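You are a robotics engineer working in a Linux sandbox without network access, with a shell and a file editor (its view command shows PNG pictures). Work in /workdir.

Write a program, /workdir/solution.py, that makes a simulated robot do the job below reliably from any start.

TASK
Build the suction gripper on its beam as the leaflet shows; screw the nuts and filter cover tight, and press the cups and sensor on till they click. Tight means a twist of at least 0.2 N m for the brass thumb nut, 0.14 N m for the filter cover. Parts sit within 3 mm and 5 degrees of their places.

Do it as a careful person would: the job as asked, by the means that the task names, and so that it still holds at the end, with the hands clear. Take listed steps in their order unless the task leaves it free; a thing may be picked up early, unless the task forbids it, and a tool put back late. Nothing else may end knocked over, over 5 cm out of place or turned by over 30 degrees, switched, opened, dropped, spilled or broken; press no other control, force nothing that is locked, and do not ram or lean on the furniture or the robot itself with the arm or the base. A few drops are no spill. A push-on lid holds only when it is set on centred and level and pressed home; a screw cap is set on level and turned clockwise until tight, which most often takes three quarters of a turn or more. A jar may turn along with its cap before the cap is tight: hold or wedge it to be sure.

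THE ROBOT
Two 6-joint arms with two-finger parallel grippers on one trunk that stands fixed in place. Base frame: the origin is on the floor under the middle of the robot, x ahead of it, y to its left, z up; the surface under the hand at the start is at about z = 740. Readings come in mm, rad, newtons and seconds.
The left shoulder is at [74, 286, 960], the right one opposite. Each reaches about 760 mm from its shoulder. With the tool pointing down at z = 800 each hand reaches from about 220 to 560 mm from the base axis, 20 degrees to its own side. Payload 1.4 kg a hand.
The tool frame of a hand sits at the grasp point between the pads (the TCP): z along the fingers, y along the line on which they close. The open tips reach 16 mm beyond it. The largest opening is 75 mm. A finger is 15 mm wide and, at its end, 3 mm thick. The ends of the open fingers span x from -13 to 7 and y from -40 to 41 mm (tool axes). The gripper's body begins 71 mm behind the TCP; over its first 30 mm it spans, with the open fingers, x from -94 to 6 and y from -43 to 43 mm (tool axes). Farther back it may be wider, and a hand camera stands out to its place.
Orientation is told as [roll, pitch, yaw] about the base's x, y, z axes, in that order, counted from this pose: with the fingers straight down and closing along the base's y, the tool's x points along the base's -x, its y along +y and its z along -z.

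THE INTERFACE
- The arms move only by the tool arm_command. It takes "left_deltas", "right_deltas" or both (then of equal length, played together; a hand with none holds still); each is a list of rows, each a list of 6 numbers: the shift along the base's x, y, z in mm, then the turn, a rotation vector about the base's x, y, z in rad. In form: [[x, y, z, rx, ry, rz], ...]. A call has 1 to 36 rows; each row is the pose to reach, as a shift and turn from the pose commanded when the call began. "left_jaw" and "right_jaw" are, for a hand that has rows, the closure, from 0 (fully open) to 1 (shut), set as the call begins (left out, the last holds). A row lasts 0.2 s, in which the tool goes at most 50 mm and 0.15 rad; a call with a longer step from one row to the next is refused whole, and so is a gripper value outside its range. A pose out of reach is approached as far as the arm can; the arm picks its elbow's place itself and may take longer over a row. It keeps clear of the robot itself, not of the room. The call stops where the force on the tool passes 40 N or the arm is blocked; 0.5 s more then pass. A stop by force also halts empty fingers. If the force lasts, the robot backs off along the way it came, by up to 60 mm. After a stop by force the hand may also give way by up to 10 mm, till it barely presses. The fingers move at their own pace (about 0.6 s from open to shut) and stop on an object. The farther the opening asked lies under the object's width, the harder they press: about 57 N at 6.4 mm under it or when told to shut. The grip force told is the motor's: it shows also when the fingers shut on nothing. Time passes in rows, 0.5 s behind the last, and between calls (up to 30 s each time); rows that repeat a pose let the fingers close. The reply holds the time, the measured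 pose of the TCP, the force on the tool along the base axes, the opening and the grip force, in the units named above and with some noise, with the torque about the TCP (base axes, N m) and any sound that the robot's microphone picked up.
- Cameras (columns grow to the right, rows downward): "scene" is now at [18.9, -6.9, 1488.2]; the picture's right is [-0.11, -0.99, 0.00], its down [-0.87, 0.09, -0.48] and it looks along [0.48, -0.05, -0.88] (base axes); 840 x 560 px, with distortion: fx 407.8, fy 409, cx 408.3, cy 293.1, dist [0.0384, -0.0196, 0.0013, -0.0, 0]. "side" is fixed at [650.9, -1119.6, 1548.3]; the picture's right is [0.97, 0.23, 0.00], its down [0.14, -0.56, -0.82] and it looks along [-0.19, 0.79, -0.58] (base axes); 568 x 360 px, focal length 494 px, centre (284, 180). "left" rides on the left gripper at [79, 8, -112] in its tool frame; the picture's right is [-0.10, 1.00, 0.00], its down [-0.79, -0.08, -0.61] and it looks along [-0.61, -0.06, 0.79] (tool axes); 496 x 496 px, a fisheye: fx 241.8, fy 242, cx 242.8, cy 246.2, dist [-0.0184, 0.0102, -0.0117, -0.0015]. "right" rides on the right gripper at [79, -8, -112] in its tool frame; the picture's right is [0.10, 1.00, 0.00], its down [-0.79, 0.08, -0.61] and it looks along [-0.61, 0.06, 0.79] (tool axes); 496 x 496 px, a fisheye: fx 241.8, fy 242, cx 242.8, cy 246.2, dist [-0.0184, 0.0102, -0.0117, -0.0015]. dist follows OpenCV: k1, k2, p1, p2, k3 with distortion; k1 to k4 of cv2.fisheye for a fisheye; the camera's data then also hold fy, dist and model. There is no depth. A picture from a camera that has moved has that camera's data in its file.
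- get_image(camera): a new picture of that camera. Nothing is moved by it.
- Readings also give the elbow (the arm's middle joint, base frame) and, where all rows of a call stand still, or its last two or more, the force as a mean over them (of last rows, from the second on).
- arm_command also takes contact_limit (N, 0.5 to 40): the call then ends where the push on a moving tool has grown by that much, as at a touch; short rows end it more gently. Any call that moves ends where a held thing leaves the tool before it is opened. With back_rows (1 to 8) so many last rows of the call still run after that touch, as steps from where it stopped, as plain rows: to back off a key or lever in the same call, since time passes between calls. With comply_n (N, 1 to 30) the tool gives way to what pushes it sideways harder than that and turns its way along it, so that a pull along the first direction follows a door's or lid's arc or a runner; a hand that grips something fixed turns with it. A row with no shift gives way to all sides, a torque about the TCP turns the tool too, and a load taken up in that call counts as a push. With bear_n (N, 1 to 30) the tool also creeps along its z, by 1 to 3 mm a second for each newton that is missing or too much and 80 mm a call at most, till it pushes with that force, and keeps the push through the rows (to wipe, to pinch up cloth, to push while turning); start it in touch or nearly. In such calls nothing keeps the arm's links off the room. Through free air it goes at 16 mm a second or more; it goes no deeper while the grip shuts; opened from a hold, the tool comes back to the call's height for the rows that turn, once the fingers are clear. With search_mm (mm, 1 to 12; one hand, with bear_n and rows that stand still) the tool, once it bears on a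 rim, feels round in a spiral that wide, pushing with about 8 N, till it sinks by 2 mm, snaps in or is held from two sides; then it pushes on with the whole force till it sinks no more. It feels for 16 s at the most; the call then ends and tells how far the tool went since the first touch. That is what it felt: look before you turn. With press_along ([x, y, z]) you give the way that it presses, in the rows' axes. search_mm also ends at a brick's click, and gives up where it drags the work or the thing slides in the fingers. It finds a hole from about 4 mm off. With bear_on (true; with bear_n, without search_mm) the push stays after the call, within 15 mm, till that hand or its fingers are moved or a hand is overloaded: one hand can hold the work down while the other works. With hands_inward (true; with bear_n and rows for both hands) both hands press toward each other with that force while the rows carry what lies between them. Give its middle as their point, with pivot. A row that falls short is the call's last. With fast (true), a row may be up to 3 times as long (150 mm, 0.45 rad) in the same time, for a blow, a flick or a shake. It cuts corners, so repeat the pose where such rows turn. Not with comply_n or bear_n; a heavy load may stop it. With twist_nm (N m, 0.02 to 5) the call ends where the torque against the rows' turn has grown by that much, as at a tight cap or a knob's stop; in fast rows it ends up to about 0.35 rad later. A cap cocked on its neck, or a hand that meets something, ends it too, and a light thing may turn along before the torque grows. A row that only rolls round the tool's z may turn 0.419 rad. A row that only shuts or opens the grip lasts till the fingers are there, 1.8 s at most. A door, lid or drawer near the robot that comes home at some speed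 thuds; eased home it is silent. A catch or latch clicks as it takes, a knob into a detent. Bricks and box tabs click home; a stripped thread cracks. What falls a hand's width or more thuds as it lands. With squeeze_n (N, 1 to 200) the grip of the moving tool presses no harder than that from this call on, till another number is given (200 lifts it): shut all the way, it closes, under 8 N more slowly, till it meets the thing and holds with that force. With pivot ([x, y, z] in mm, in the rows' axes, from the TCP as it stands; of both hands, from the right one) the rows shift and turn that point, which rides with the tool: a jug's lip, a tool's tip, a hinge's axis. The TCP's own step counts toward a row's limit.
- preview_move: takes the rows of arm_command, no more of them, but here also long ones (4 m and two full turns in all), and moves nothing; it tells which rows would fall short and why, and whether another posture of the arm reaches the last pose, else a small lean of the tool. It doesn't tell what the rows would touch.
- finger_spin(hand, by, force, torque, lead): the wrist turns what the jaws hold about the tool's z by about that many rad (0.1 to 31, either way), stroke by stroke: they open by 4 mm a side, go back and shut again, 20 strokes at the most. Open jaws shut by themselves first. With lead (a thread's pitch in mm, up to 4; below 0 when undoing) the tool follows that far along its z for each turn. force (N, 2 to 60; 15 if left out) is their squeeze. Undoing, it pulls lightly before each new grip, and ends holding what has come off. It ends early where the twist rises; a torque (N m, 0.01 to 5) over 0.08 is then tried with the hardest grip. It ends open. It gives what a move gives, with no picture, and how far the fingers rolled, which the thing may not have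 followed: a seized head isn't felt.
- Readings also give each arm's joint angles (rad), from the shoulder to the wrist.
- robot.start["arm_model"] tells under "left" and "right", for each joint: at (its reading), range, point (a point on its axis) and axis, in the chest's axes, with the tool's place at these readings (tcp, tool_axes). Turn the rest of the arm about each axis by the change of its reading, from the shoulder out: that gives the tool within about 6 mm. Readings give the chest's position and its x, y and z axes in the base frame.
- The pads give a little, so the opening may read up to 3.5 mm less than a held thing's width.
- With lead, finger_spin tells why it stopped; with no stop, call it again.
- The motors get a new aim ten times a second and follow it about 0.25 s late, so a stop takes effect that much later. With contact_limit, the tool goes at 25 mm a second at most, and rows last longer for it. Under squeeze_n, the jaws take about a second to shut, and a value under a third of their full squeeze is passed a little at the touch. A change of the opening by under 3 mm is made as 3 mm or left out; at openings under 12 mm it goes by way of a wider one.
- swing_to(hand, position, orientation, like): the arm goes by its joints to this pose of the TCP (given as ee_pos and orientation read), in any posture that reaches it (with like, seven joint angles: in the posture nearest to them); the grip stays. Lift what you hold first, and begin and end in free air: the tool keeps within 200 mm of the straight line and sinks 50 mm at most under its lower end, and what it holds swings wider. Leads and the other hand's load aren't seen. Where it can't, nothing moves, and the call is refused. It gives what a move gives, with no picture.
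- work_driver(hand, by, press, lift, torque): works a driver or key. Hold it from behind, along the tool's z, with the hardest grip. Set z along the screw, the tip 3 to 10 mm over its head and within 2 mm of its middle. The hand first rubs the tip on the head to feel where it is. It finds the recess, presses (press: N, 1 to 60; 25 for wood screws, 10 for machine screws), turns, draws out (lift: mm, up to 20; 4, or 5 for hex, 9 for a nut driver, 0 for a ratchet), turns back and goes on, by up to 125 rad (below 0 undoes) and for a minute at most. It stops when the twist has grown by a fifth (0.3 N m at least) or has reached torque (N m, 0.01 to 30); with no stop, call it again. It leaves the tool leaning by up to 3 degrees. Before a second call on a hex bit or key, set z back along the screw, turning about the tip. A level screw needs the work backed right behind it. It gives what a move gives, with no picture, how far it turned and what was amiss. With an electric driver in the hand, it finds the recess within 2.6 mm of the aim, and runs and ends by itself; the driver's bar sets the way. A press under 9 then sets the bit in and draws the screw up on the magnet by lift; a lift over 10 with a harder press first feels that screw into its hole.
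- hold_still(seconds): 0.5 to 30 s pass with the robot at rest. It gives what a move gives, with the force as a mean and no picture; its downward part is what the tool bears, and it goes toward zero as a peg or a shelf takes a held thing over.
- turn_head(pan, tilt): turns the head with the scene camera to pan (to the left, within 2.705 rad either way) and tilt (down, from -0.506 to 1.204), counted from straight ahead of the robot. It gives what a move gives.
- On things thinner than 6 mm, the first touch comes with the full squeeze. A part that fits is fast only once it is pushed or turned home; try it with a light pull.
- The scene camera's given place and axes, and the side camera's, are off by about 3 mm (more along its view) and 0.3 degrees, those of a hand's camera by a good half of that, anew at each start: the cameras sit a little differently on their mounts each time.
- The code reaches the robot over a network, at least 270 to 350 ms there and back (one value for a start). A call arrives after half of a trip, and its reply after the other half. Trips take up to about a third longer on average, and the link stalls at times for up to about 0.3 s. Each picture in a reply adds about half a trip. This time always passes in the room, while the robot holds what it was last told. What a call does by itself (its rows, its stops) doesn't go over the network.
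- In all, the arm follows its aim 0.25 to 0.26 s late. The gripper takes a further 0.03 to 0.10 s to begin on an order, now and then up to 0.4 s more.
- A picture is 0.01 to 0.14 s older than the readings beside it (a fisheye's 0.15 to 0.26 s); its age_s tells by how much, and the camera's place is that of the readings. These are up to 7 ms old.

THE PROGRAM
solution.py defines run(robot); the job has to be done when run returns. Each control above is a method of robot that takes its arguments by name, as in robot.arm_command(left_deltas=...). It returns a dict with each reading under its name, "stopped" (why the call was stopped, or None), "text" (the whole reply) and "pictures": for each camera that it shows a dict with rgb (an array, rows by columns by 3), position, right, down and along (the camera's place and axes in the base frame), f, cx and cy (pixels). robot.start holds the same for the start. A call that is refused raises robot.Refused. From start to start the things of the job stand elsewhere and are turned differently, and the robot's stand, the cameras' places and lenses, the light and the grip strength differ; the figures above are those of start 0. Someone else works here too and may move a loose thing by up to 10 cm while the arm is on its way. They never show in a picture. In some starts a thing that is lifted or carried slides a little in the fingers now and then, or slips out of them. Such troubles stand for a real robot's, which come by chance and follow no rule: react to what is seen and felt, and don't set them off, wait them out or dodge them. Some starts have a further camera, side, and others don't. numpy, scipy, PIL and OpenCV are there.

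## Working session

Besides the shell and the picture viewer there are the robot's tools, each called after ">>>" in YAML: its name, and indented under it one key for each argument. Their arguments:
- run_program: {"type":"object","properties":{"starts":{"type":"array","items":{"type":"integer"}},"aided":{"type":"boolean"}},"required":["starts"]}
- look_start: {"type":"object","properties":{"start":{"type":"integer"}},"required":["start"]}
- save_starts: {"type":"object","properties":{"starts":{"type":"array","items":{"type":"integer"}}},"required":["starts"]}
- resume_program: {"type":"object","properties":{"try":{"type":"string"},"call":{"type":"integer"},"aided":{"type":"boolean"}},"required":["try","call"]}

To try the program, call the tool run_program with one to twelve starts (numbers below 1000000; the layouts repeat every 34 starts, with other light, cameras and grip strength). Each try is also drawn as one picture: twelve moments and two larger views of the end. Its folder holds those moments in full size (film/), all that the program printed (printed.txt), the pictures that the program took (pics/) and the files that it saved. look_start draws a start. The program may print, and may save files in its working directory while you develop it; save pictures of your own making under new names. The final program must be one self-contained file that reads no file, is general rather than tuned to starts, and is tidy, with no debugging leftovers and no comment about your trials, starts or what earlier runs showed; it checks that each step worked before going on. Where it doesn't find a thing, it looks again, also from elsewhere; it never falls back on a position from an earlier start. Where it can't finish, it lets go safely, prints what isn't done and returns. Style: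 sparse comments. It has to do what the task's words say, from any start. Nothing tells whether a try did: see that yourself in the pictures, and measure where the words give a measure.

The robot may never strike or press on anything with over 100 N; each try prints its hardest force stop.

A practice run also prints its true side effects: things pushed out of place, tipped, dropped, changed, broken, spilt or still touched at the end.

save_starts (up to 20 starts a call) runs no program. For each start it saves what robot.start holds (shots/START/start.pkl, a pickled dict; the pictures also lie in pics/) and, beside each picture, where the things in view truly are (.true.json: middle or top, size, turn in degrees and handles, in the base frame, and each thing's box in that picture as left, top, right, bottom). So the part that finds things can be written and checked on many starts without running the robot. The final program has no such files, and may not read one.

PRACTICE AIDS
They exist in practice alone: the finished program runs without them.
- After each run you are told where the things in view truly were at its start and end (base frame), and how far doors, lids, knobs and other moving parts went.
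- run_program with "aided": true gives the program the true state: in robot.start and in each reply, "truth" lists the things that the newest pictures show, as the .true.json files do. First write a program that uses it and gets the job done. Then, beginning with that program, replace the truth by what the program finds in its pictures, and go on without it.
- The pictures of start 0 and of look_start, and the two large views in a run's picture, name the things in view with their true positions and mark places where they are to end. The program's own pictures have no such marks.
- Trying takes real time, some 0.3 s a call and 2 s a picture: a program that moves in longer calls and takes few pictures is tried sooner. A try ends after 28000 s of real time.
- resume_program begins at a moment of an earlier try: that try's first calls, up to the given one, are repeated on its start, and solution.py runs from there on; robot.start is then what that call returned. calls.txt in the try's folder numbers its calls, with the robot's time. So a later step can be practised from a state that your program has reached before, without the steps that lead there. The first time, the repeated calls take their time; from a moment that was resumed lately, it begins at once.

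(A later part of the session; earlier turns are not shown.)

>>> run_program:
  starts: [0,5,12,4,7,9,13,1,3,10,11,2]
  aided: true

```text
start 0: the program ran to its end; ended at 1228 s after 717 calls; force stops 0; side effects: none; picture: runs/035_start0/film.png
truly, at the start (base frame, mm): blue cross arm middle [405.0, -115.0, 763.0], turned 9.0 degrees; blue cross arm middle [310.0, 76.0, 763.0], turned -177.0 degrees; blue cross arm middle [464.0, 390.0, 763.0], turned -78.0 degrees; blue cross arm middle [340.0, 307.0, 763.0], turned 0.0 degrees; white filter element middle [619.0, -170.0, 751.0], turned -147.0 degrees; brass thumb nut middle [623.0, 378.0, 747.0], turned 13.0 degrees; red suction cup middle [541.0, -432.0, 751.0], turned -36.0 degrees; red suction cup middle [660.0, -262.0, 751.0], turned 101.0 degrees; brass thumb nut middle [556.0, 32.0, 747.0], turned 22.0 degrees; red suction cup middle [293.0, -297.0, 751.0], turned 53.0 degrees; red suction cup middle [359.0, 77.0, 751.0], turned 28.0 degrees; brass thumb nut middle [296.0, 233.0, 747.0], turned 169.0 degrees; red suction cup middle [572.0, -247.0, 751.0], turned 80.0 degrees; red suction cup middle [246.0, -141.0, 751.0], turned -121.0 degrees; brass thumb nut middle [644.0, 333.0, 747.0], turned 169.0 degrees; red suction cup middle [402.0, 167.0, 751.0], turned 134.0 degrees
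truly, at the end (base frame, mm): blue cross arm middle [493.0, 24.0, 798.0], turned 90.0 degrees; blue cross arm middle [310.0, 76.0, 763.0], turned -177.0 degrees; blue cross arm middle [464.0, 390.0, 763.0], turned -78.0 degrees; blue cross arm middle [340.0, 307.0, 763.0], turned 0.0 degrees; white filter element middle [619.0, -170.0, 751.0], turned -147.0 degrees; brass thumb nut middle [623.0, 378.0, 747.0], turned 13.0 degrees; red suction cup middle [541.0, -432.0, 751.0], turned -36.0 degrees; red suction cup middle [660.0, -262.0, 751.0], turned 101.0 degrees; brass thumb nut middle [556.0, 32.0, 747.0], turned 22.0 degrees; red suction cup middle [293.0, -297.0, 751.0], turned 53.0 degrees; red suction cup middle [549.0, 24.0, 825.0], turned 39.0 degrees; brass thumb nut middle [493.0, 24.0, 803.0], turned 128.0 degrees; red suction cup middle [572.0, -247.0, 751.0], turned 80.0 degrees; red suction cup middle [246.0, -141.0, 751.0], turned -121.0 degrees; brass thumb nut middle [644.0, 333.0, 747.0], turned 169.0 degrees; red suction cup middle [437.0, 24.0, 825.0], turned 106.0 degrees
Not done: cross arm, cross arm, cross arm, nut, nut, nut, cup, cup, cup, cup, cup, cup, filter, cover, sensor

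start 5: the program ran to its end; ended at 1098 s after 593 calls; force stops 0; side effects: none; picture: runs/035_start5/film.png
truly, at the start (base frame, mm): blue cross arm middle [414.0, 165.0, 763.0], turned 175.0 degrees; blue cross arm middle [315.0, 80.0, 763.0], turned 171.0 degrees; blue cross arm middle [272.0, 241.0, 763.0], turned -25.0 degrees; blue cross arm middle [331.0, 411.0, 763.0], turned 127.0 degrees; white filter element middle [574.0, -32.0, 751.0], turned 8.0 degrees; brass thumb nut middle [582.0, 92.0, 747.0], turned 153.0 degrees; red suction cup middle [340.0, 253.0, 751.0], turned 54.0 degrees; red suction cup middle [344.0, 185.0, 751.0], turned 167.0 degrees; brass thumb nut middle [369.0, 322.0, 747.0], turned -162.0 degrees; red suction cup middle [403.0, -150.0, 751.0], turned 152.0 degrees; red suction cup middle [529.0, -364.0, 751.0], turned 101.0 degrees; brass thumb nut middle [619.0, 263.0, 747.0], turned 99.0 degrees; red suction cup middle [333.0, -341.0, 751.0], turned 122.0 degrees; red suction cup middle [591.0, 12.0, 751.0], turned -13.0 degrees; brass thumb nut middle [616.0, 352.0, 747.0], turned -140.0 degrees; red suction cup middle [417.0, 30.0, 751.0], turned 50.0 degrees
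truly, at the end (base frame, mm): blue cross arm middle [492.0, -111.0, 798.0], turned 90.0 degrees; blue cross arm middle [315.0, 80.0, 763.0], turned 171.0 degrees; blue cross arm middle [272.0, 241.0, 763.0], turned -25.0 degrees; blue cross arm middle [331.0, 411.0, 763.0], turned 127.0 degrees; white filter element middle [574.0, -32.0, 751.0], turned 8.0 degrees; brass thumb nut middle [493.0, -111.0, 803.0], turned 92.0 degrees; red suction cup middle [340.0, 253.0, 751.0], turned 54.0 degrees; red suction cup middle [344.0, 185.0, 751.0], turned 167.0 degrees; brass thumb nut middle [369.0, 322.0, 747.0], turned -162.0 degrees; red suction cup middle [569.0, -140.0, 752.0], turned 87.0 degrees; red suction cup middle [547.0, -141.0, 750.0], turned 87.0 degrees; brass thumb nut middle [619.0, 263.0, 747.0], turned 99.0 degrees; red suction cup middle [548.0, -111.0, 827.0], turned 168.0 degrees; red suction cup middle [591.0, 12.0, 751.0], turned -13.0 degrees; brass thumb nut middle [616.0, 352.0, 747.0], turned -140.0 degrees; red suction cup middle [417.0, 30.0, 751.0], turned 50.0 degrees
Not done: cross arm, cross arm, cross arm, nut, nut, nut, cup, cup, cup, cup, cup, cup, cup, cup, filter, cover, sensor

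start 12: the program ran to its end; ended at 1130 s after 616 calls; force stops 0; side effects: none; picture: runs/035_start12/film.png
truly, at the start (base frame, mm): blue cross arm middle [530.0, 146.0, 763.0], turned -3.0 degrees; blue cross arm middle [330.0, 96.0, 763.0], turned -30.0 degrees; blue cross arm middle [236.0, 281.0, 763.0], turned -7.0 degrees; blue cross arm middle [361.0, 424.0, 763.0], turned 82.0 degrees; white filter element middle [522.0, -42.0, 751.0], turned -41.0 degrees; brass thumb nut middle [255.0, 141.0, 747.0], turned -111.0 degrees; red suction cup middle [505.0, 43.0, 751.0], turned 149.0 degrees; red suction cup middle [371.0, -198.0, 751.0], turned -11.0 degrees; brass thumb nut middle [558.0, 340.0, 747.0], turned -80.0 degrees; red suction cup middle [360.0, -50.0, 751.0], turned 172.0 degrees; red suction cup middle [226.0, 71.0, 751.0], turned 127.0 degrees; brass thumb nut middle [293.0, 272.0, 747.0], turned 98.0 degrees; red suction cup middle [467.0, -343.0, 751.0], turned -130.0 degrees; red suction cup middle [314.0, -329.0, 751.0], turned 74.0 degrees; brass thumb nut middle [345.0, 217.0, 747.0], turned -46.0 degrees; red suction cup middle [375.0, -361.0, 751.0], turned -174.0 degrees
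truly, at the end (base frame, mm): blue cross arm middle [443.0, 166.0, 798.0], turned 90.0 degrees; blue cross arm middle [330.0, 96.0, 763.0], turned -30.0 degrees; blue cross arm middle [236.0, 281.0, 763.0], turned -7.0 degrees; blue cross arm middle [361.0, 424.0, 763.0], turned 82.0 degrees; white filter element middle [522.0, -42.0, 751.0], turned -41.0 degrees; brass thumb nut middle [255.0, 141.0, 747.0], turned -111.0 degrees; red suction cup middle [387.0, 166.0, 825.0], turned 159.0 degrees; red suction cup middle [371.0, -198.0, 751.0], turned -11.0 degrees; brass thumb nut middle [558.0, 340.0, 747.0], turned -80.0 degrees; red suction cup middle [499.0, 166.0, 825.0], turned -162.0 degrees; red suction cup middle [226.0, 71.0, 751.0], turned 127.0 degrees; brass thumb nut middle [293.0, 272.0, 747.0], turned 98.0 degrees; red suction cup middle [467.0, -343.0, 751.0], turned -130.0 degrees; red suction cup middle [314.0, -329.0, 751.0], turned 74.0 degrees; brass thumb nut middle [443.0, 166.0, 803.0], turned -86.0 degrees; red suction cup middle [375.0, -361.0, 751.0], turned -174.0 degrees
Not done: cross arm, cross arm, cross arm, nut, nut, nut, cup, cup, cup, cup, cup, cup, filter, cover, sensor

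start 4: the program ran to its end; ended at 872 s after 430 calls; force stops 0; side effects: none; picture: runs/035_start4/film.png
truly, at the start (base frame, mm): blue cross arm middle [331.0, 90.0, 763.0], turned 11.0 degrees; blue cross arm middle [472.0, -75.0, 763.0], turned 2.0 degrees; blue cross arm middle [411.0, 380.0, 763.0], turned 89.0 degrees; blue cross arm middle [368.0, 270.0, 763.0], turned 8.0 degrees; white filter element middle [536.0, -279.0, 748.0], turned -7.0 degrees; brass thumb nut middle [405.0, -25.0, 747.0], turned -76.0 degrees; red suction cup middle [649.0, -170.0, 751.0], turned -12.0 degrees; red suction cup middle [298.0, -268.0, 751.0], turned -122.0 degrees; brass thumb nut middle [545.0, 405.0, 747.0], turned -72.0 degrees; red suction cup middle [386.0, -391.0, 751.0], turned 138.0 degrees; red suction cup middle [386.0, 40.0, 751.0], turned -27.0 degrees; brass thumb nut middle [427.0, 253.0, 747.0], turned -139.0 degrees; red suction cup middle [439.0, -288.0, 751.0], turned -142.0 degrees; red suction cup middle [464.0, -232.0, 751.0], turned 125.0 degrees; brass thumb nut middle [439.0, 322.0, 747.0], turned -5.0 degrees; red suction cup middle [466.0, 116.0, 751.0], turned -155.0 degrees
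truly, at the end (base frame, mm): blue cross arm middle [331.0, 90.0, 763.0], turned 11.0 degrees; blue cross arm middle [542.0, -69.0, 798.0], turned -90.0 degrees; blue cross arm middle [411.0, 380.0, 763.0], turned 89.0 degrees; blue cross arm middle [368.0, 270.0, 763.0], turned 8.0 degrees; white filter element middle [536.0, -279.0, 748.0], turned -7.0 degrees; brass thumb nut middle [543.0, -69.0, 803.0], turned -128.0 degrees; red suction cup middle [649.0, -170.0, 751.0], turned -12.0 degrees; red suction cup middle [298.0, -268.0, 751.0], turned -122.0 degrees; brass thumb nut middle [545.0, 405.0, 747.0], turned -72.0 degrees; red suction cup middle [386.0, -391.0, 751.0], turned 138.0 degrees; red suction cup middle [386.0, 40.0, 751.0], turned -27.0 degrees; brass thumb nut middle [427.0, 253.0, 747.0], turned -139.0 degrees; red suction cup middle [439.0, -288.0, 751.0], turned -142.0 degrees; red suction cup middle [464.0, -232.0, 751.0], turned 125.0 degrees; brass thumb nut middle [439.0, 322.0, 747.0], turned -5.0 degrees; red suction cup middle [598.0, -69.0, 827.0], turned 168.0 degrees
Not done: cross arm, cross arm, cross arm, nut, nut, nut, cup, cup, cup, cup, cup, cup, cup, cup, filter, cover, sensor

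start 7: the program ran to its end; ended at 947 s after 448 calls; force stops 1, the hardest at 40 N; side effects: gr cup4 is still touched; picture: runs/035_start7/film.png
truly, at the start (base frame, mm): blue cross arm middle [322.0, 29.0, 763.0], turned 153.0 degrees; blue cross arm middle [408.0, 59.0, 763.0], turned 0.0 degrees; blue cross arm middle [338.0, 189.0, 763.0], turned 20.0 degrees; blue cross arm middle [437.0, 247.0, 763.0], turned 2.0 degrees; white filter element middle [647.0, -257.0, 751.0], turned 155.0 degrees; brass thumb nut middle [646.0, 339.0, 747.0], turned -172.0 degrees; red suction cup middle [622.0, -18.0, 751.0], turned -74.0 degrees; red suction cup middle [456.0, -10.0, 751.0], turned 155.0 degrees; brass thumb nut middle [346.0, 303.0, 747.0], turned -73.0 degrees; red suction cup middle [301.0, -98.0, 751.0], turned 40.0 degrees; red suction cup middle [499.0, -104.0, 751.0], turned -175.0 degrees; brass thumb nut middle [287.0, 340.0, 747.0], turned 55.0 degrees; red suction cup middle [371.0, -286.0, 751.0], turned 32.0 degrees; red suction cup middle [612.0, -205.0, 751.0], turned 88.0 degrees; brass thumb nut middle [350.0, 353.0, 747.0], turned 66.0 degrees; red suction cup middle [459.0, 88.0, 751.0], turned 88.0 degrees
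truly, at the end (base frame, mm): blue cross arm middle [542.0, -161.0, 798.0], turned 90.0 degrees; blue cross arm middle [408.0, 59.0, 763.0], turned 0.0 degrees; blue cross arm middle [338.0, 189.0, 763.0], turned 20.0 degrees; blue cross arm middle [437.0, 247.0, 763.0], turned 2.0 degrees; white filter element middle [647.0, -257.0, 751.0], turned 155.0 degrees; brass thumb nut middle [542.0, -161.0, 803.0], turned 82.0 degrees; red suction cup middle [622.0, -18.0, 751.0], turned -74.0 degrees; red suction cup middle [456.0, -10.0, 751.0], turned 155.0 degrees; brass thumb nut middle [346.0, 303.0, 747.0], turned -73.0 degrees; red suction cup middle [301.0, -98.0, 751.0], turned 40.0 degrees; red suction cup middle [499.0, -104.0, 751.0], turned -175.0 degrees; brass thumb nut middle [287.0, 340.0, 747.0], turned 55.0 degrees; red suction cup middle [485.0, -192.0, 958.0], turned 55.0 degrees; red suction cup middle [612.0, -205.0, 751.0], turned 88.0 degrees; brass thumb nut middle [350.0, 353.0, 747.0], turned 66.0 degrees; red suction cup middle [432.0, -199.0, 751.0], turned 150.0 degrees
Not done: cross arm, cross arm, cross arm, nut, nut, nut, cup, cup, cup, cup, cup, cup, cup, cup, filter, cover, sensor

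start 9: the program ran to its end; ended at 1917 s after 1078 calls; force stops 0; side effects: none; picture: runs/035_start9/film.png
truly, at the start (base frame, mm): blue cross arm middle [359.0, 40.0, 763.0], turned 4.0 degrees; blue cross arm middle [404.0, 61.0, 763.0], turned -2.0 degrees; blue cross arm middle [310.0, 273.0, 763.0], turned -4.0 degrees; blue cross arm middle [381.0, 284.0, 763.0], turned 3.0 degrees; white filter element middle [623.0, -300.0, 751.0], turned -59.0 degrees; brass thumb nut middle [651.0, 264.0, 755.0], turned 34.0 degrees; red suction cup middle [284.0, 1.0, 751.0], turned 33.0 degrees; red suction cup middle [600.0, -176.0, 751.0], turned -2.0 degrees; brass thumb nut middle [466.0, 25.0, 747.0], turned -132.0 degrees; red suction cup middle [478.0, 128.0, 751.0], turned -77.0 degrees; red suction cup middle [433.0, -133.0, 759.0], turned 170.0 degrees; brass thumb nut middle [496.0, 378.0, 747.0], turned -93.0 degrees; red suction cup middle [480.0, -223.0, 751.0], turned -70.0 degrees; red suction cup middle [301.0, -58.0, 751.0], turned -14.0 degrees; brass thumb nut middle [462.0, 193.0, 747.0], turned -59.0 degrees; red suction cup middle [389.0, -405.0, 751.0], turned 158.0 degrees
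truly, at the end (base frame, mm): blue cross arm middle [359.0, 40.0, 763.0], turned 4.0 degrees; blue cross arm middle [542.0, -162.0, 798.0], turned -90.0 degrees; blue cross arm middle [310.0, 273.0, 763.0], turned -4.0 degrees; blue cross arm middle [381.0, 284.0, 763.0], turned 3.0 degrees; white filter element middle [623.0, -300.0, 751.0], turned -59.0 degrees; brass thumb nut middle [651.0, 264.0, 755.0], turned 34.0 degrees; red suction cup middle [654.0, -198.0, 751.0], turned -135.0 degrees; red suction cup middle [601.0, -175.0, 751.0], turned -4.0 degrees; brass thumb nut middle [543.0, -161.0, 803.0], turned 167.0 degrees; red suction cup middle [630.0, -74.0, 750.0], turned 136.0 degrees; red suction cup middle [620.0, -156.0, 750.0], turned 110.0 degrees; brass thumb nut middle [496.0, 378.0, 747.0], turned -93.0 degrees; red suction cup middle [586.0, -190.0, 751.0], turned 108.0 degrees; red suction cup middle [713.0, -299.0, 750.0], turned 180.0 degrees; brass thumb nut middle [462.0, 193.0, 747.0], turned -59.0 degrees; red suction cup middle [389.0, -405.0, 751.0], turned 158.0 degrees
Not done: cross arm, cross arm, cross arm, nut, nut, nut, cup, cup, cup, cup, cup, cup, cup, cup, filter, cover, sensor

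start 13: the program ran to its end; ended at 1631 s after 778 calls; force stops 0; side effects: none; picture: runs/035_start13/film.png
truly, at the start (base frame, mm): blue cross arm middle [654.0, 103.0, 763.0], turned 175.0 degrees; blue cross arm middle [445.0, 94.0, 763.0], turned 10.0 degrees; blue cross arm middle [389.0, 327.0, 763.0], turned 22.0 degrees; blue cross arm middle [473.0, 354.0, 763.0], turned 15.0 degrees; white filter element middle [674.0, -347.0, 751.0], turned -170.0 degrees; brass thumb nut middle [473.0, 204.0, 747.0], turned 83.0 degrees; red suction cup middle [429.0, -182.0, 759.0], turned 81.0 degrees; red suction cup middle [660.0, -145.0, 751.0], turned 151.0 degrees; brass thumb nut middle [531.0, 158.0, 747.0], turned -54.0 degrees; red suction cup middle [381.0, 85.0, 751.0], turned -26.0 degrees; red suction cup middle [358.0, -126.0, 751.0], turned 92.0 degrees; brass thumb nut middle [504.0, 77.0, 747.0], turned -124.0 degrees; red suction cup middle [365.0, 39.0, 751.0], turned -10.0 degrees; red suction cup middle [485.0, -258.0, 751.0], turned 167.0 degrees; brass thumb nut middle [731.0, 254.0, 747.0], turned -24.0 degrees; red suction cup middle [534.0, -42.0, 751.0], turned -19.0 degrees
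truly, at the end (base frame, mm): blue cross arm middle [362.0, 179.0, 763.0], turned 175.0 degrees; blue cross arm middle [593.0, -111.0, 798.0], turned -92.0 degrees; blue cross arm middle [389.0, 327.0, 763.0], turned 22.0 degrees; blue cross arm middle [473.0, 354.0, 763.0], turned 15.0 degrees; white filter element middle [674.0, -347.0, 751.0], turned -170.0 degrees; brass thumb nut middle [473.0, 204.0, 747.0], turned 83.0 degrees; red suction cup middle [429.0, -182.0, 759.0], turned 80.0 degrees; red suction cup middle [660.0, -145.0, 751.0], turned 151.0 degrees; brass thumb nut middle [531.0, 158.0, 747.0], turned -54.0 degrees; red suction cup middle [381.0, 85.0, 751.0], turned -26.0 degrees; red suction cup middle [437.0, 113.0, 751.0], turned 117.0 degrees; brass thumb nut middle [593.0, -111.0, 803.0], turned -165.0 degrees; red suction cup middle [365.0, 39.0, 751.0], turned -10.0 degrees; red suction cup middle [641.0, -133.0, 751.0], turned 119.0 degrees; brass thumb nut middle [731.0, 254.0, 747.0], turned -24.0 degrees; red suction cup middle [534.0, -42.0, 751.0], turned -19.0 degrees
Not done: cross arm, cross arm, cross arm, nut, nut, nut, cup, cup, cup, cup, cup, cup, cup, cup, filter, cover, sensor

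start 1: the program ran to its end; ended at 1285 s after 597 calls; force stops 0; side effects: none; picture: runs/035_start1/film.png
truly, at the start (base frame, mm): blue cross arm middle [514.0, -31.0, 763.0], turned -178.0 degrees; blue cross arm middle [419.0, 131.0, 763.0], turned -162.0 degrees; blue cross arm middle [398.0, 334.0, 763.0], turned 12.0 degrees; blue cross arm middle [487.0, 295.0, 763.0], turned 9.0 degrees; white filter element middle [488.0, -379.0, 751.0], turned 97.0 degrees; brass thumb nut middle [459.0, 430.0, 747.0], turned 150.0 degrees; red suction cup middle [522.0, -171.0, 751.0], turned 0.0 degrees; red suction cup middle [722.0, -211.0, 751.0], turned 75.0 degrees; brass thumb nut middle [668.0, 77.0, 747.0], turned 35.0 degrees; red suction cup middle [369.0, -166.0, 750.0], turned -97.0 degrees; red suction cup middle [550.0, -371.0, 751.0], turned 163.0 degrees; brass thumb nut middle [734.0, 343.0, 747.0], turned -167.0 degrees; red suction cup middle [654.0, 17.0, 751.0], turned -164.0 degrees; red suction cup middle [383.0, -92.0, 759.0], turned 167.0 degrees; brass thumb nut middle [509.0, 154.0, 747.0], turned -98.0 degrees; red suction cup middle [359.0, 107.0, 751.0], turned -169.0 degrees
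truly, at the end (base frame, mm): blue cross arm middle [592.0, -111.0, 798.0], turned 90.0 degrees; blue cross arm middle [419.0, 131.0, 763.0], turned -162.0 degrees; blue cross arm middle [398.0, 334.0, 763.0], turned 12.0 degrees; blue cross arm middle [487.0, 295.0, 763.0], turned 9.0 degrees; white filter element middle [488.0, -379.0, 751.0], turned 97.0 degrees; brass thumb nut middle [459.0, 430.0, 747.0], turned 150.0 degrees; red suction cup middle [522.0, -171.0, 751.0], turned 0.0 degrees; red suction cup middle [722.0, -211.0, 751.0], turned 75.0 degrees; brass thumb nut middle [668.0, 77.0, 747.0], turned 35.0 degrees; red suction cup middle [369.0, -166.0, 750.0], turned -97.0 degrees; red suction cup middle [633.0, -164.0, 750.0], turned 144.0 degrees; brass thumb nut middle [734.0, 343.0, 747.0], turned -167.0 degrees; red suction cup middle [654.0, 17.0, 751.0], turned -164.0 degrees; red suction cup middle [689.0, -85.0, 750.0], turned 175.0 degrees; brass thumb nut middle [592.0, -111.0, 803.0], turned -152.0 degrees; red suction cup middle [630.0, -115.0, 806.0], turned 126.0 degrees
Not done: cross arm, cross arm, cross arm, nut, nut, nut, cup, cup, cup, cup, cup, cup, cup, cup, filter, cover, sensor

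start 3: the program ran to its end; ended at 706 s after 704 calls; force stops 0; side effects: none; picture: runs/035_start3/film.png
truly, at the start (base frame, mm): blue cross arm middle [319.0, 26.0, 763.0], turned -93.0 degrees; blue cross arm middle [246.0, 227.0, 763.0], turned 0.0 degrees; blue cross arm middle [341.0, 411.0, 763.0], turned 54.0 degrees; blue cross arm middle [372.0, 165.0, 763.0], turned 173.0 degrees; white filter element middle [628.0, -279.0, 751.0], turned 45.0 degrees; brass thumb nut middle [595.0, 183.0, 747.0], turned -11.0 degrees; red suction cup middle [276.0, 110.0, 751.0], turned -133.0 degrees; red suction cup middle [403.0, -259.0, 751.0], turned 106.0 degrees; brass thumb nut middle [608.0, 278.0, 747.0], turned -85.0 degrees; red suction cup middle [302.0, -285.0, 751.0], turned -91.0 degrees; red suction cup middle [431.0, 21.0, 751.0], turned 18.0 degrees; brass thumb nut middle [296.0, 236.0, 747.0], turned 52.0 degrees; red suction cup middle [323.0, 89.0, 751.0], turned -110.0 degrees; red suction cup middle [259.0, -236.0, 751.0], turned 86.0 degrees; brass thumb nut middle [389.0, 321.0, 747.0], turned 94.0 degrees; red suction cup middle [419.0, -143.0, 751.0], turned -137.0 degrees
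truly, at the end (base frame, mm): blue cross arm middle [319.0, 26.0, 763.0], turned -93.0 degrees; blue cross arm middle [246.0, 227.0, 763.0], turned 0.0 degrees; blue cross arm middle [341.0, 411.0, 763.0], turned 54.0 degrees; blue cross arm middle [372.0, 165.0, 763.0], turned 173.0 degrees; white filter element middle [493.0, -170.0, 806.0], turned 59.0 degrees; brass thumb nut middle [595.0, 183.0, 747.0], turned -11.0 degrees; red suction cup middle [276.0, 110.0, 751.0], turned -133.0 degrees; red suction cup middle [403.0, -259.0, 751.0], turned 106.0 degrees; brass thumb nut middle [608.0, 278.0, 747.0], turned -85.0 degrees; red suction cup middle [302.0, -285.0, 751.0], turned -91.0 degrees; red suction cup middle [431.0, 21.0, 751.0], turned 18.0 degrees; brass thumb nut middle [296.0, 236.0, 747.0], turned 52.0 degrees; red suction cup middle [323.0, 89.0, 751.0], turned -110.0 degrees; red suction cup middle [259.0, -236.0, 751.0], turned 86.0 degrees; brass thumb nut middle [389.0, 321.0, 747.0], turned 94.0 degrees; red suction cup middle [419.0, -143.0, 751.0], turned -137.0 degrees
Not done: cross arm, cross arm, cross arm, cross arm, nut, nut, nut, nut, cup, cup, cup, cup, cup, cup, cup, cup

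start 10: the program ran to its end; ended at 337 s after 148 calls; force stops 0; side effects: none; picture: runs/035_start10/film.png
truly, at the start (base frame, mm): blue cross arm middle [244.0, 72.0, 763.0], turned 2.0 degrees; blue cross arm middle [312.0, 62.0, 763.0], turned 9.0 degrees; blue cross arm middle [384.0, 92.0, 763.0], turned -3.0 degrees; blue cross arm middle [262.0, 259.0, 763.0], turned 2.0 degrees; white filter element middle [370.0, -284.0, 751.0], turned -150.0 degrees; brass thumb nut middle [515.0, 188.0, 747.0], turned -67.0 degrees; red suction cup middle [361.0, -231.0, 751.0], turned -24.0 degrees; red suction cup middle [215.0, -192.0, 751.0], turned 36.0 degrees; brass thumb nut middle [456.0, 238.0, 755.0], turned 170.0 degrees; red suction cup middle [414.0, -402.0, 751.0], turned -60.0 degrees; red suction cup middle [515.0, -167.0, 751.0], turned -87.0 degrees; brass thumb nut middle [519.0, 348.0, 747.0], turned 9.0 degrees; red suction cup middle [342.0, -420.0, 751.0], turned 103.0 degrees; red suction cup middle [371.0, -137.0, 751.0], turned -119.0 degrees; brass thumb nut middle [195.0, 106.0, 747.0], turned 19.0 degrees; red suction cup middle [535.0, -28.0, 751.0], turned 74.0 degrees
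truly, at the end (base frame, mm): blue cross arm middle [244.0, 72.0, 763.0], turned 2.0 degrees; blue cross arm middle [312.0, 62.0, 763.0], turned 9.0 degrees; blue cross arm middle [384.0, 92.0, 763.0], turned -3.0 degrees; blue cross arm middle [262.0, 259.0, 763.0], turned 2.0 degrees; white filter element middle [443.0, -220.0, 806.0], turned -135.0 degrees; brass thumb nut middle [515.0, 188.0, 747.0], turned -67.0 degrees; red suction cup middle [361.0, -231.0, 751.0], turned -24.0 degrees; red suction cup middle [215.0, -192.0, 751.0], turned 36.0 degrees; brass thumb nut middle [456.0, 238.0, 755.0], turned 170.0 degrees; red suction cup middle [414.0, -402.0, 751.0], turned -60.0 degrees; red suction cup middle [515.0, -167.0, 751.0], turned -87.0 degrees; brass thumb nut middle [519.0, 348.0, 747.0], turned 9.0 degrees; red suction cup middle [342.0, -420.0, 751.0], turned 103.0 degrees; red suction cup middle [371.0, -137.0, 751.0], turned -119.0 degrees; brass thumb nut middle [195.0, 106.0, 747.0], turned 19.0 degrees; red suction cup middle [535.0, -28.0, 751.0], turned 74.0 degrees
Not done: cross arm, cross arm, cross arm, cross arm, nut, nut, nut, nut, cup, cup, cup, cup, cup, cup, cup, cup, sensor

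start 11: the program ran to its end; ended at 651 s after 298 calls; force stops 0; side effects: none; picture: runs/035_start11/film.png
truly, at the start (base frame, mm): blue cross arm middle [355.0, 116.0, 763.0], turned 157.0 degrees; blue cross arm middle [429.0, 187.0, 763.0], turned -6.0 degrees; blue cross arm middle [308.0, 317.0, 763.0], turned -3.0 degrees; blue cross arm middle [361.0, 331.0, 763.0], turned 0.0 degrees; white filter element middle [581.0, -114.0, 751.0], turned 130.0 degrees; brass thumb nut middle [560.0, 364.0, 755.0], turned -153.0 degrees; red suction cup middle [559.0, 22.0, 751.0], turned -104.0 degrees; red suction cup middle [270.0, -228.0, 751.0], turned 77.0 degrees; brass thumb nut middle [438.0, 59.0, 747.0], turned -160.0 degrees; red suction cup middle [406.0, -161.0, 751.0], turned -171.0 degrees; red suction cup middle [390.0, -363.0, 751.0], turned 22.0 degrees; brass thumb nut middle [254.0, 354.0, 747.0], turned -137.0 degrees; red suction cup middle [419.0, -90.0, 751.0], turned 71.0 degrees; red suction cup middle [398.0, -216.0, 751.0], turned 41.0 degrees; brass thumb nut middle [292.0, 427.0, 747.0], turned -108.0 degrees; red suction cup middle [575.0, 127.0, 751.0], turned 173.0 degrees
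truly, at the end (base frame, mm): blue cross arm middle [355.0, 116.0, 763.0], turned 157.0 degrees; blue cross arm middle [429.0, 187.0, 763.0], turned -6.0 degrees; blue cross arm middle [308.0, 317.0, 763.0], turned -3.0 degrees; blue cross arm middle [361.0, 331.0, 763.0], turned 0.0 degrees; white filter element middle [493.0, -170.0, 806.0], turned 122.0 degrees; brass thumb nut middle [560.0, 364.0, 755.0], turned -153.0 degrees; red suction cup middle [559.0, 22.0, 751.0], turned -104.0 degrees; red suction cup middle [270.0, -228.0, 751.0], turned 77.0 degrees; brass thumb nut middle [438.0, 59.0, 747.0], turned -160.0 degrees; red suction cup middle [406.0, -161.0, 751.0], turned -171.0 degrees; red suction cup middle [390.0, -363.0, 751.0], turned 22.0 degrees; brass thumb nut middle [254.0, 354.0, 747.0], turned -137.0 degrees; red suction cup middle [419.0, -90.0, 751.0], turned 71.0 degrees; red suction cup middle [398.0, -216.0, 751.0], turned 41.0 degrees; brass thumb nut middle [292.0, 427.0, 747.0], turned -108.0 degrees; red suction cup middle [575.0, 127.0, 751.0], turned 173.0 degrees
Not done: cross arm, cross arm, cross arm, cross arm, nut, nut, nut, nut, cup, cup, cup, cup, cup, cup, cup, cup, sensor

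start 2: the program ran to its end; ended at 443 s after 203 calls; force stops 0; side effects: none; picture: runs/035_start2/film.png
truly, at the start (base frame, mm): blue cross arm middle [388.0, 58.0, 763.0], turned 9.0 degrees; blue cross arm middle [440.0, 52.0, 763.0], turned -177.0 degrees; blue cross arm middle [405.0, 218.0, 763.0], turned 171.0 degrees; blue cross arm middle [478.0, 336.0, 763.0], turned -161.0 degrees; white filter element middle [341.0, -217.0, 751.0], turned 122.0 degrees; brass thumb nut middle [636.0, 374.0, 752.0], turned -69.0 degrees; red suction cup middle [512.0, 151.0, 751.0], turned 69.0 degrees; red suction cup middle [463.0, -329.0, 751.0], turned 143.0 degrees; brass thumb nut middle [524.0, 52.0, 747.0], turned 145.0 degrees; red suction cup middle [518.0, -202.0, 751.0], turned 110.0 degrees; red suction cup middle [455.0, -409.0, 751.0], turned 24.0 degrees; brass thumb nut middle [516.0, 105.0, 747.0], turned 84.0 degrees; red suction cup middle [660.0, -107.0, 751.0], turned -70.0 degrees; red suction cup middle [679.0, -232.0, 751.0], turned 165.0 degrees; brass thumb nut middle [758.0, 222.0, 747.0], turned 9.0 degrees; red suction cup middle [656.0, -32.0, 751.0], turned 87.0 degrees
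truly, at the end (base frame, mm): blue cross arm middle [388.0, 58.0, 763.0], turned 9.0 degrees; blue cross arm middle [440.0, 52.0, 763.0], turned -177.0 degrees; blue cross arm middle [405.0, 218.0, 763.0], turned 171.0 degrees; blue cross arm middle [478.0, 336.0, 763.0], turned -161.0 degrees; white filter element middle [593.0, -220.0, 806.0], turned 116.0 degrees; brass thumb nut middle [636.0, 374.0, 752.0], turned -69.0 degrees; red suction cup middle [512.0, 151.0, 751.0], turned 69.0 degrees; red suction cup middle [463.0, -329.0, 751.0], turned 143.0 degrees; brass thumb nut middle [524.0, 52.0, 747.0], turned 145.0 degrees; red suction cup middle [518.0, -202.0, 751.0], turned 110.0 degrees; red suction cup middle [455.0, -409.0, 751.0], turned 24.0 degrees; brass thumb nut middle [516.0, 105.0, 747.0], turned 84.0 degrees; red suction cup middle [660.0, -107.0, 751.0], turned -70.0 degrees; red suction cup middle [679.0, -232.0, 751.0], turned 165.0 degrees; brass thumb nut middle [758.0, 222.0, 747.0], turned 9.0 degrees; red suction cup middle [656.0, -32.0, 751.0], turned 87.0 degrees
Not done: cross arm, cross arm, cross arm, cross arm, nut, nut, nut, nut, cup, cup, cup, cup, cup, cup, cup, cup
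```

```bash
cd /workdir; for d in runs/035_*; do echo "== $d"; grep "TROUBLE\|END\|pressed\|Error" $d/log.txt | cut -c1-170; done
```

```text
== runs/035_start0
 507  920.9 pressed True 0.93 [([548.0, 24.0, 825.0], 0, 39.0, [814.0, 837.0])]
 688 1169.8 pressed False 3.23 [([437.0, 24.0, 827.0], 0, 99.0, [815.0, 838.0])]
 694 1184.7 TROUBLE Trouble('the cup did not click')
 715 1220.4 pressed True 2.0 [([437.0, 24.0, 825.0], 0, 106.0, [814.0, 837.0])]
 715 1220.4 END real min 24.89
== runs/035_start1
  46  113.5 TROUBLE Trouble('the cross arm is not in the fingers')
 233  580.0 TROUBLE Trouble('the cup is not in the fingers')
 358  769.3 TROUBLE Trouble('the cup is not in the fingers')
 458  968.2 TROUBLE Trouble('the cup is not in the fingers')
 526 1116.6 TROUBLE Trouble('the cup is not where it was')
 595 1275.0 TROUBLE Trouble('a part nearby has been moved')
 595 1275.0 END real min 21.41
== runs/035_start10
 141  322.9 TROUBLE Trouble('the left arm fell short')
 144  326.6 TROUBLE Trouble('the left arm fell short')
 145  327.6 TROUBLE Trouble('the left arm fell short')
 146  328.6 TROUBLE Trouble('the left arm fell short')
 147  329.6 TROUBLE Trouble('the left arm fell short')
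 147  329.6 END real min 5.43
== runs/035_start11
  96  196.2 TROUBLE Trouble('a part nearby has been moved')
 173  395.0 TROUBLE Trouble('no sensor can be reached')
 204  457.6 TROUBLE Trouble('no sensor can be reached')
 235  520.1 TROUBLE Trouble('no sensor can be reached')
 266  583.0 TROUBLE Trouble('no sensor can be reached')
 297  645.4 TROUBLE Trouble('no sensor can be reached')
 297  645.4 END real min 9.44
== runs/035_start12
 178  469.5 TROUBLE Trouble('the cup is not in the fingers')
 396  815.9 pressed True 0.97 [([498.0, 166.0, 825.0], 0, -162.0, [814.0, 837.0])]
 615 1126.0 pressed True 2.17 [([387.0, 166.0, 825.0], 0, 159.0, [814.0, 837.0])]
 615 1126.0 END real min 21.89
== runs/035_start13
 357 1011.9 TROUBLE Trouble('the right arm fell short')
 371 1036.7 TROUBLE Trouble('the cup is not where it was')
 647 1412.0 TROUBLE Trouble('the cup does not find its pin')
 766 1593.0 TROUBLE Trouble('the cup is not in the fingers')
 777 1624.8 TROUBLE Trouble('a part nearby has been moved')
 777 1624.8 END real min 31.53
== runs/035_start2
 202  437.9 END real min 7.19
== runs/035_start3
 240  701.2 END real min 11.78
== runs/035_start4
 332  687.9 pressed False 2.93 [([599.0, -70.0, 827.0], 0, 178.0, [815.0, 838.0])]
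 338  699.6 TROUBLE Trouble('the cup did not click')
 354  728.3 pressed False 2.88 [([598.0, -70.0, 827.0], 0, 176.0, [815.0, 838.0])]
 360  740.2 TROUBLE Trouble('the cup did not click')
 378  771.5 pressed False 2.42 [([598.0, -70.0, 827.0], 0, 174.0, [815.0, 838.0])]
 384  783.7 TROUBLE Trouble('the cup did not click')
 401  813.5 pressed False 2.28 [([598.0, -70.0, 827.0], 0, 173.0, [815.0, 838.0])]
 407  825.8 TROUBLE Trouble('the cup did not click')
 423  854.0 pressed False 2.76 [([598.0, -69.0, 827.0], 0, 168.0, [815.0, 838.0])]
 429  865.8 TROUBLE Trouble('the cup did not click')
 429  865.8 END real min 15.59
== runs/035_start5
 350  712.7 TROUBLE Trouble('the cup does not sit on its seat')
 407  804.8 TROUBLE Trouble('the cup is not in the fingers')
 588 1085.4 TROUBLE Trouble('no hand reaches there')
 590 1089.8 TROUBLE Trouble('no hand reaches there')
 592 1093.6 TROUBLE Trouble('no hand reaches there')
 592 1093.6 END real min 22.25
== runs/035_start7
 287  631.4 TROUBLE Trouble('the cup is not in the fingers')
 317  707.9 TROUBLE Trouble('the cup is not in the fingers')
 433  918.7 TROUBLE Trouble('the right arm was stopped: stopped in row 15 (right hand): the arm was blocked (hand on something outside); the commanded pose is now the mea
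 436  923.4 TROUBLE Trouble('no place for the cup')
 439  930.2 TROUBLE Trouble('no place for the cup')
 439  930.2 END real min 17.4
== runs/035_start9
 278  622.3 TROUBLE Trouble('the cup is not in the fingers')
 511 1034.7 TROUBLE Trouble('the cup is not in the fingers')
 717 1349.0 TROUBLE Trouble('the cup is not in the fingers')
 809 1491.0 TROUBLE Trouble('the cup is not in the fingers')
1076 1909.0 TROUBLE Trouble('the cup is not in the fingers')
1076 1909.0 END real min 35.14
```

```bash
cd /workdir; for n in 0 12; do echo "== $n"; grep "== .* cup\|TAP\|closed\|TROUBLE" runs/035_start$n/log.txt | sed -n '/cup/,$p' | cut -c1-175; done
```

```text
== 0
 165  434.0 =====   0.3 cup       at [359.  79.] tilt 0 left h((0, 0, 13), None, 0) o39 pick(-38,25) -> SEAT [549.  27.] (-30,25)
 178  457.1 closed 20.7 1.6 [([360.0, 77.0, 751.0], 1, 31.0, [740.0, 763.0])]
 191  475.9 TAP [0. 0.] [ 0.36 -0.16] [-0.32 -0.07  5.14] [2.18 0.55] [([549.0, 24.0, 830.0], 2, 42.0, [818.0, 842.0])]
 214  506.7 TAP [ 0.86 -0.27] [ 1.35 -0.53] [ 2.75 -0.8   8.36] [-0.54  1.44] [([550.0, 22.0, 833.0], 3, 40.0, [821.0, 845.0])]
 236  536.3 TAP [ 1.19 -0.31] [ 1.45 -0.3 ] [ 0.77 -0.    1.93] [ 0.43 -0.08] [([549.0, 24.0, 827.0], 0, 40.0, [815.0, 838.0])]
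 254  559.7 TAP [ 0.98 -0.66] [ 1.75 -0.7 ] [ 2.83 -0.74  7.32] [0.95 0.31] [([550.0, 22.0, 833.0], 1, 41.0, [821.0, 844.0])]
 276  589.9 TAP [0.4  0.07] [ 2.21 -0.09] [ 4.15 -0.38  7.38] [0.21 0.1 ] [([551.0, 22.0, 833.0], 1, 42.0, [821.0, 844.0])]
 298  620.0 TAP [0.06 0.34] [ 1.62 -0.04] [ 0.65 -0.1   2.67] [ 1.36 -0.19] [([549.0, 23.0, 827.0], 2, 40.0, [816.0, 839.0])]
 315  643.0 TAP [-1.39 -0.21] [-1.1   0.07] [-0.73 -0.2   7.87] [ 0.2  -0.07] [([547.0, 24.0, 833.0], 1, 41.0, [822.0, 845.0])]
 337  672.9 TAP [-2.34 -0.52] [-0.77 -0.52] [ 0.49 -0.48  7.81] [1.22 0.43] [([548.0, 23.0, 833.0], 2, 42.0, [822.0, 845.0])]
 359  703.1 TAP [-0.43 -0.13] [-0.71 -0.54] [ 1.32 -0.42  6.65] [-0.18 -0.07] [([548.0, 24.0, 832.0], 1, 41.0, [821.0, 844.0])]
 380  731.2 TAP [0. 0.] [ 1.74 -0.06] [ 5.1  -0.16  7.69] [ 0.49 -0.15] [([552.0, 22.0, 833.0], 2, 41.0, [821.0, 845.0])]
 402  763.3 TAP [0. 0.] [ 6.95 -0.35] [13.81 -0.08  0.14] [-0.13 -0.57] [([559.0, 17.0, 825.0], 1, 41.0, [814.0, 837.0])]
 424  795.5 TAP [0. 0.] [0.59 0.37] [3.24 0.48 7.58] [-0.69  0.23] [([550.0, 24.0, 833.0], 0, 42.0, [821.0, 844.0])]
 446  828.1 TAP [-0.25  0.  ] [4.06 1.39] [5.99 1.5  7.36] [-0.2   0.22] [([553.0, 23.0, 833.0], 1, 42.0, [821.0, 844.0])]
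 468  861.3 TAP [-0.25  0.  ] [ 0.84 -0.47] [ 3.58 -0.35  7.96] [-0.07 -0.1 ] [([550.0, 23.0, 833.0], 1, 40.0, [821.0, 845.0])]
 490  893.0 TAP [-0.38  0.  ] [2.66 0.09] [ 2.04 -0.36  1.09] [-0.73 -0.35] [([549.0, 24.0, 826.0], 1, 41.0, [815.0, 838.0])]
 507  920.9 =====   0.1 cup       at [402. 170.] tilt 0 left h((0, 0, 13), None, 0) o39 pick(-22,20) -> SEAT [437.  27.] (-38,20)
 519  942.3 closed 20.2 1.6 [([401.0, 166.0, 751.0], 0, 133.0, [740.0, 763.0])]
 536  965.2 TAP [0. 0.] [-0.21  0.12] [-0.39  0.21  4.55] [-6.45  0.97] [([436.0, 25.0, 827.0], 7, 115.0, [814.0, 840.0])]
 554  990.8 TAP [ 0.72 -0.76] [ 0.39 -0.66] [-0.28 -0.58  5.3 ] [3.84 1.02] [([437.0, 23.0, 828.0], 6, 116.0, [816.0, 841.0])]
 575 1018.2 TAP [ 0.03 -1.09] [ 0.24 -1.  ] [-0.57 -0.39  5.53] [4.87 1.09] [([437.0, 23.0, 828.0], 6, 115.0, [816.0, 841.0])]
 588 1034.8 TAP [ 1.41 -0.05] [ 1.17 -0.37] [ 1.7  -0.7   9.78] [3.93 1.05] [([438.0, 22.0, 833.0], 6, 115.0, [820.0, 845.0])]
 602 1051.8 TAP [-0.46 -0.38] [-0.77 -0.29] [-0.86 -0.42  5.57] [5.26 0.89] [([437.0, 24.0, 828.0], 5, 114.0, [816.0, 840.0])]
 614 1067.0 TAP [ 0.63 -1.2 ] [ 0.76 -1.4 ] [ 1.08 -0.97  8.66] [5.4  1.04] [([437.0, 22.0, 832.0], 9, 111.0, [819.0, 845.0])]
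 633 1091.6 TAP [-1.67  0.05] [-2.02  0.13] [-2.66 -0.09 10.3 ] [6.89 0.4 ] [([435.0, 25.0, 834.0], 8, 108.0, [821.0, 847.0])]
 647 1108.5 TAP [-0.81  0.38] [-0.85  0.72] [-0.79  0.47  4.87] [2.45 0.14] [([437.0, 24.0, 827.0], 2, 107.0, [816.0, 839.0])]
 662 1129.2 TAP [ 1.91 -0.03] [1.86 0.13] [0.29 0.48 5.33] [ 1.6  -0.27] [([436.0, 24.0, 829.0], 4, 104.0, [817.0, 841.0])]
 694 1184.7 TROUBLE Trouble('the cup did not click')
== 12
 157  426.6 =====   0.1 cup       at [358. -47.] tilt 0 left h((0, 0, 13), None, 0) o39 pick(-52,20) -> SEAT [497. 169.] (-15,20)
 175  463.5 closed 21.6 0.1 [([359.0, -53.0, 751.0], 0, 163.0, [740.0, 763.0])]
 178  469.5 TROUBLE Trouble('the cup is not in the fingers')
 215  551.3 =====   0.1 cup       at [358. -50.] tilt 0 left h((0, 0, 13), None, 0) o39 pick(-52,20) -> SEAT [497. 169.] (-15,20)
 234  595.0 closed 21.0 1.2 [([359.0, -54.0, 752.0], 2, 163.0, [740.0, 763.0])]
 255  625.5 TAP [0. 0.] [0.91 0.4 ] [0.07 0.23 5.13] [0.46 0.15] [([499.0, 167.0, 829.0], 1, -159.0, [818.0, 841.0])]
 265  638.9 TAP [ 0.83 -0.56] [ 0.63 -0.55] [ 0.51 -0.59  7.27] [0.7  0.71] [([499.0, 166.0, 833.0], 2, -158.0, [821.0, 844.0])]
 273  649.8 TAP [ 0.32 -0.68] [ 0.38 -0.33] [-0.65 -0.35  5.09] [0.99 0.75] [([499.0, 166.0, 828.0], 1, -158.0, [817.0, 840.0])]
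 282  661.3 TAP [0.87 0.29] [1.11 0.2 ] [-0.18  0.14  5.25] [0.74 0.53] [([499.0, 166.0, 829.0], 1, -158.0, [817.0, 840.0])]
 291  673.6 TAP [-0.2  -0.82] [ 0.12 -0.72] [ 0.17 -0.92  7.67] [1.2  0.94] [([499.0, 165.0, 833.0], 2, -160.0, [821.0, 844.0])]
 307  694.5 TAP [ 1.33 -1.31] [ 1.42 -1.  ] [ 2.56 -1.28  8.11] [1.16 1.09] [([501.0, 164.0, 833.0], 2, -159.0, [821.0, 845.0])]
 319  709.8 TAP [2.56 0.22] [2.43 0.49] [3.46 0.48 8.34] [ 0.44 -0.23] [([503.0, 165.0, 833.0], 1, -161.0, [822.0, 845.0])]
 333  727.5 TAP [0.71 0.86] [1.08 0.47] [1.54 0.45 8.24] [ 1.86 -0.19] [([501.0, 166.0, 833.0], 3, -160.0, [821.0, 845.0])]
 352  753.0 TAP [-0.55  0.51] [-0.97  0.91] [0.29 0.58 7.23] [ 3.69 -0.27] [([500.0, 166.0, 832.0], 4, -161.0, [820.0, 845.0])]
 359  762.2 TAP [0. 0.] [0.28 0.14] [ 2.46 -0.34  8.54] [ 4.04 -0.02] [([502.0, 165.0, 833.0], 5, -160.0, [820.0, 845.0])]
 372  778.4 TAP [-0.62  0.  ] [-0.24 -0.26] [-0.28 -0.16  2.74] [ 6.1  -0.27] [([500.0, 166.0, 827.0], 7, -160.0, [814.0, 840.0])]
 396  815.9 =====   0.1 cup       at [503.  45.] tilt 0 left h((0, 0, 13), None, 0) o39 pick(-22,15) -> SEAT [385. 169.] (-22,15)
 409  838.5 closed 20.4 1.0 [([504.0, 42.0, 752.0], 2, 151.0, [740.0, 764.0])]
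 419  852.9 TAP [0. 0.] [0.1  0.36] [-1.78 -0.09  3.41] [ 2.54 -0.36] [([386.0, 166.0, 827.0], 2, 155.0, [815.0, 839.0])]
 438  878.0 TAP [-0.97 -0.16] [-1.32  0.  ] [ 2.5  -1.13  9.51] [ 3.65 -0.25] [([390.0, 165.0, 833.0], 3, 156.0, [821.0, 845.0])]
 460  909.2 TAP [1.4  0.27] [ 0.09 -0.95] [ 2.92 -0.79  9.32] [2.28 0.46] [([389.0, 165.0, 833.0], 5, 158.0, [820.0, 845.0])]
 474  928.3 TAP [0.27 0.73] [0.4  0.69] [1.34 0.6  9.22] [8.07 0.4 ] [([389.0, 165.0, 833.0], 8, 158.0, [820.0, 845.0])]
 480  935.8 TAP [-1.89  0.69] [-2.07  0.8 ] [0.82 0.73 8.28] [9.17 0.2 ] [([388.0, 166.0, 830.0], 9, 158.0, [817.0, 843.0])]
 499  961.2 TAP [-0.99 -0.32] [-1.36 -0.33] [-1.15 -0.26  5.07] [11.32  0.39] [([388.0, 165.0, 828.0], 9, 158.0, [816.0, 841.0])]
 521  990.8 TAP [-0.51  0.76] [-0.28  0.78] [1.2  0.79 7.87] [19.02  0.31] [([391.0, 165.0, 831.0], 20, 158.0, [817.0, 845.0])]
 539 1014.5 TAP [-1.42 -0.24] [-1.84 -1.65] [-0.12 -0.07  6.52] [21.91  0.47] [([390.0, 164.0, 829.0], 22, 158.0, [815.0, 844.0])]
 561 1044.2 TAP [ 0.76 -0.23] [ 2.21 -0.09] [3.04 0.08 7.22] [29.59  0.46] [([394.0, 162.0, 830.0], 32, 158.0, [815.0, 845.0])]
 582 1072.9 TAP [0. 0.] [ 2.19 -0.24] [3.18 0.07 5.84] [31.89  0.41] [([394.0, 162.0, 829.0], 37, 159.0, [813.0, 845.0])]
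 595 1094.3 TAP [0. 0.] [ 0.01 -0.17] [ 0.53 -0.19  5.6 ] [2.25 0.31] [([386.0, 166.0, 829.0], 1, 158.0, [818.0, 841.0])]
```

```bash
cd /workdir; awk '$1>=165 && $1<=215' runs/035_start0/log.txt | cut -c1-150 | grep -v "look" | head -50; for d in runs/035_*; do echo -n "$d "; grep -c "left the tool" $d/log.txt; done
```

```text
 165  434.0   measure nut 0.64 110 [ 0.23 -0.14 -0.33  1.17  0.5   0.01]
 165  434.0 checkpoint cpu 22
 165  434.0 =====   0.3 cup       at [359.  79.] tilt 0 left h((0, 0, 13), None, 0) o39 pick(-38,25) -> SEAT [549.  27.] (-30,25)
 167  437.8   refit cup 0.49 172 [ 0.36 -1.15  0.22 -0.    0.   -0.  ] [359.32  79.31 751.53]
 169  440.7   refit cup 0.57 187 [-0.06 -0.55  0.27  0.    0.   -0.  ] [359.69  78.16 751.75]
 173  447.7 at grasp [ 0.03  0.28  0.74 -0.01  0.33 -0.16]
 178  457.1 closed 20.7 1.6 [([360.0, 77.0, 751.0], 1, 31.0, [740.0, 763.0])]
 181  462.7   held cup 0.74 93 [ 0.13 -0.43  0.25 -0.07 -0.19 -0.  ] 20.7
 181  462.7   pin 0.84 34 [ 0.56 -0.45  0.69]
 183  465.5   held cup 0.79 95 [-0.02 -0.05  0.    0.05  0.03 -0.  ] 20.7
 183  465.5   pin 0.77 28 [0.21 0.95 0.21]
 189  473.5   held cup 0.45 95 [-0.07 -0.09  1.3   0.04 -0.01  0.  ] 20.7
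 189  473.5   slid? 0.65 88 [-0.17 -1.26  1.6   0.44  1.84  0.03]
 189  473.5   pin 0.8 29 [ 0.16 -0.11  0.22]
 189  473.5 hover [0. 0.] [ 0.36 -0.16] [ 1.66 -0.12 12.96] [ 2.47 -0.12] [([551.0, 23.0, 838.0], 4, 42.0, [826.0, 850.0])]
 190  475.9 dipped [-0.32 -0.18  5.7 ] [-0.12 -0.19  0.8 ]
 191  475.9   held cup 0.66 92 [ 0.2   0.36 -0.2  -1.16 -0.66  0.05] 20.9
 191  475.9   pin 0.0 0 [0. 0. 0.]
 191  475.9 TAP [0. 0.] [ 0.36 -0.16] [-0.32 -0.07  5.14] [2.18 0.55] [([549.0, 24.0, 830.0], 2, 42.0, [818.0, 842.0])]
 192  477.4    ! stopped=stopped in row 1 (left hand): the held thing left the tool; the commanded pose is now the measured one stopped in row 1 (left
 200  487.9   held cup 0.71 89 [ 0.11  0.1   0.02 -0.82 -0.36  0.02] 20.1
 200  487.9   pin 0.8 28 [ 0.15 -0.33  0.22]
 206  496.2   held cup 0.8 84 [ 0.11  0.01  0.02 -0.51 -0.29  0.01] 20.1
 206  496.2   pin 0.65 11 [-0.03 -0.17 -0.01]
 212  504.4   held cup 0.79 85 [-0.01  0.02  0.01 -0.23  0.   -0.01] 20.1
 212  504.4   pin 0.64 27 [ 0.18 -0.03  0.16]
 212  504.4 hover [ 0.86 -0.27] [ 1.35 -0.53] [ 2.16 -0.51 11.12] [-0.71  1.28] [([550.0, 22.0, 835.0], 3, 40.0, [823.0, 847.0])]
 213  506.7 dipped [ 1.67 -0.52  6.76] [-8.01 -0.12  1.6 ]
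 214  506.7   held cup 0.78 85 [ 0.05 -0.02  0.01 -0.13  0.04 -0.01] 20.1
 214  506.7   pin 0.68 14 [-0.22  0.1  -0.3 ]
 214  506.7 TAP [ 0.86 -0.27] [ 1.35 -0.53] [ 2.75 -0.8   8.36] [-0.54  1.44] [([550.0, 22.0, 833.0], 3, 40.0, [821.0, 845.0])]
runs/035_start0 2
runs/035_start1 1
runs/035_start10 0
runs/035_start11 0
runs/035_start12 1
runs/035_start13 4
runs/035_start2 0
runs/035_start3 0
runs/035_start4 0
runs/035_start5 7
runs/035_start7 2
runs/035_start9 9
```

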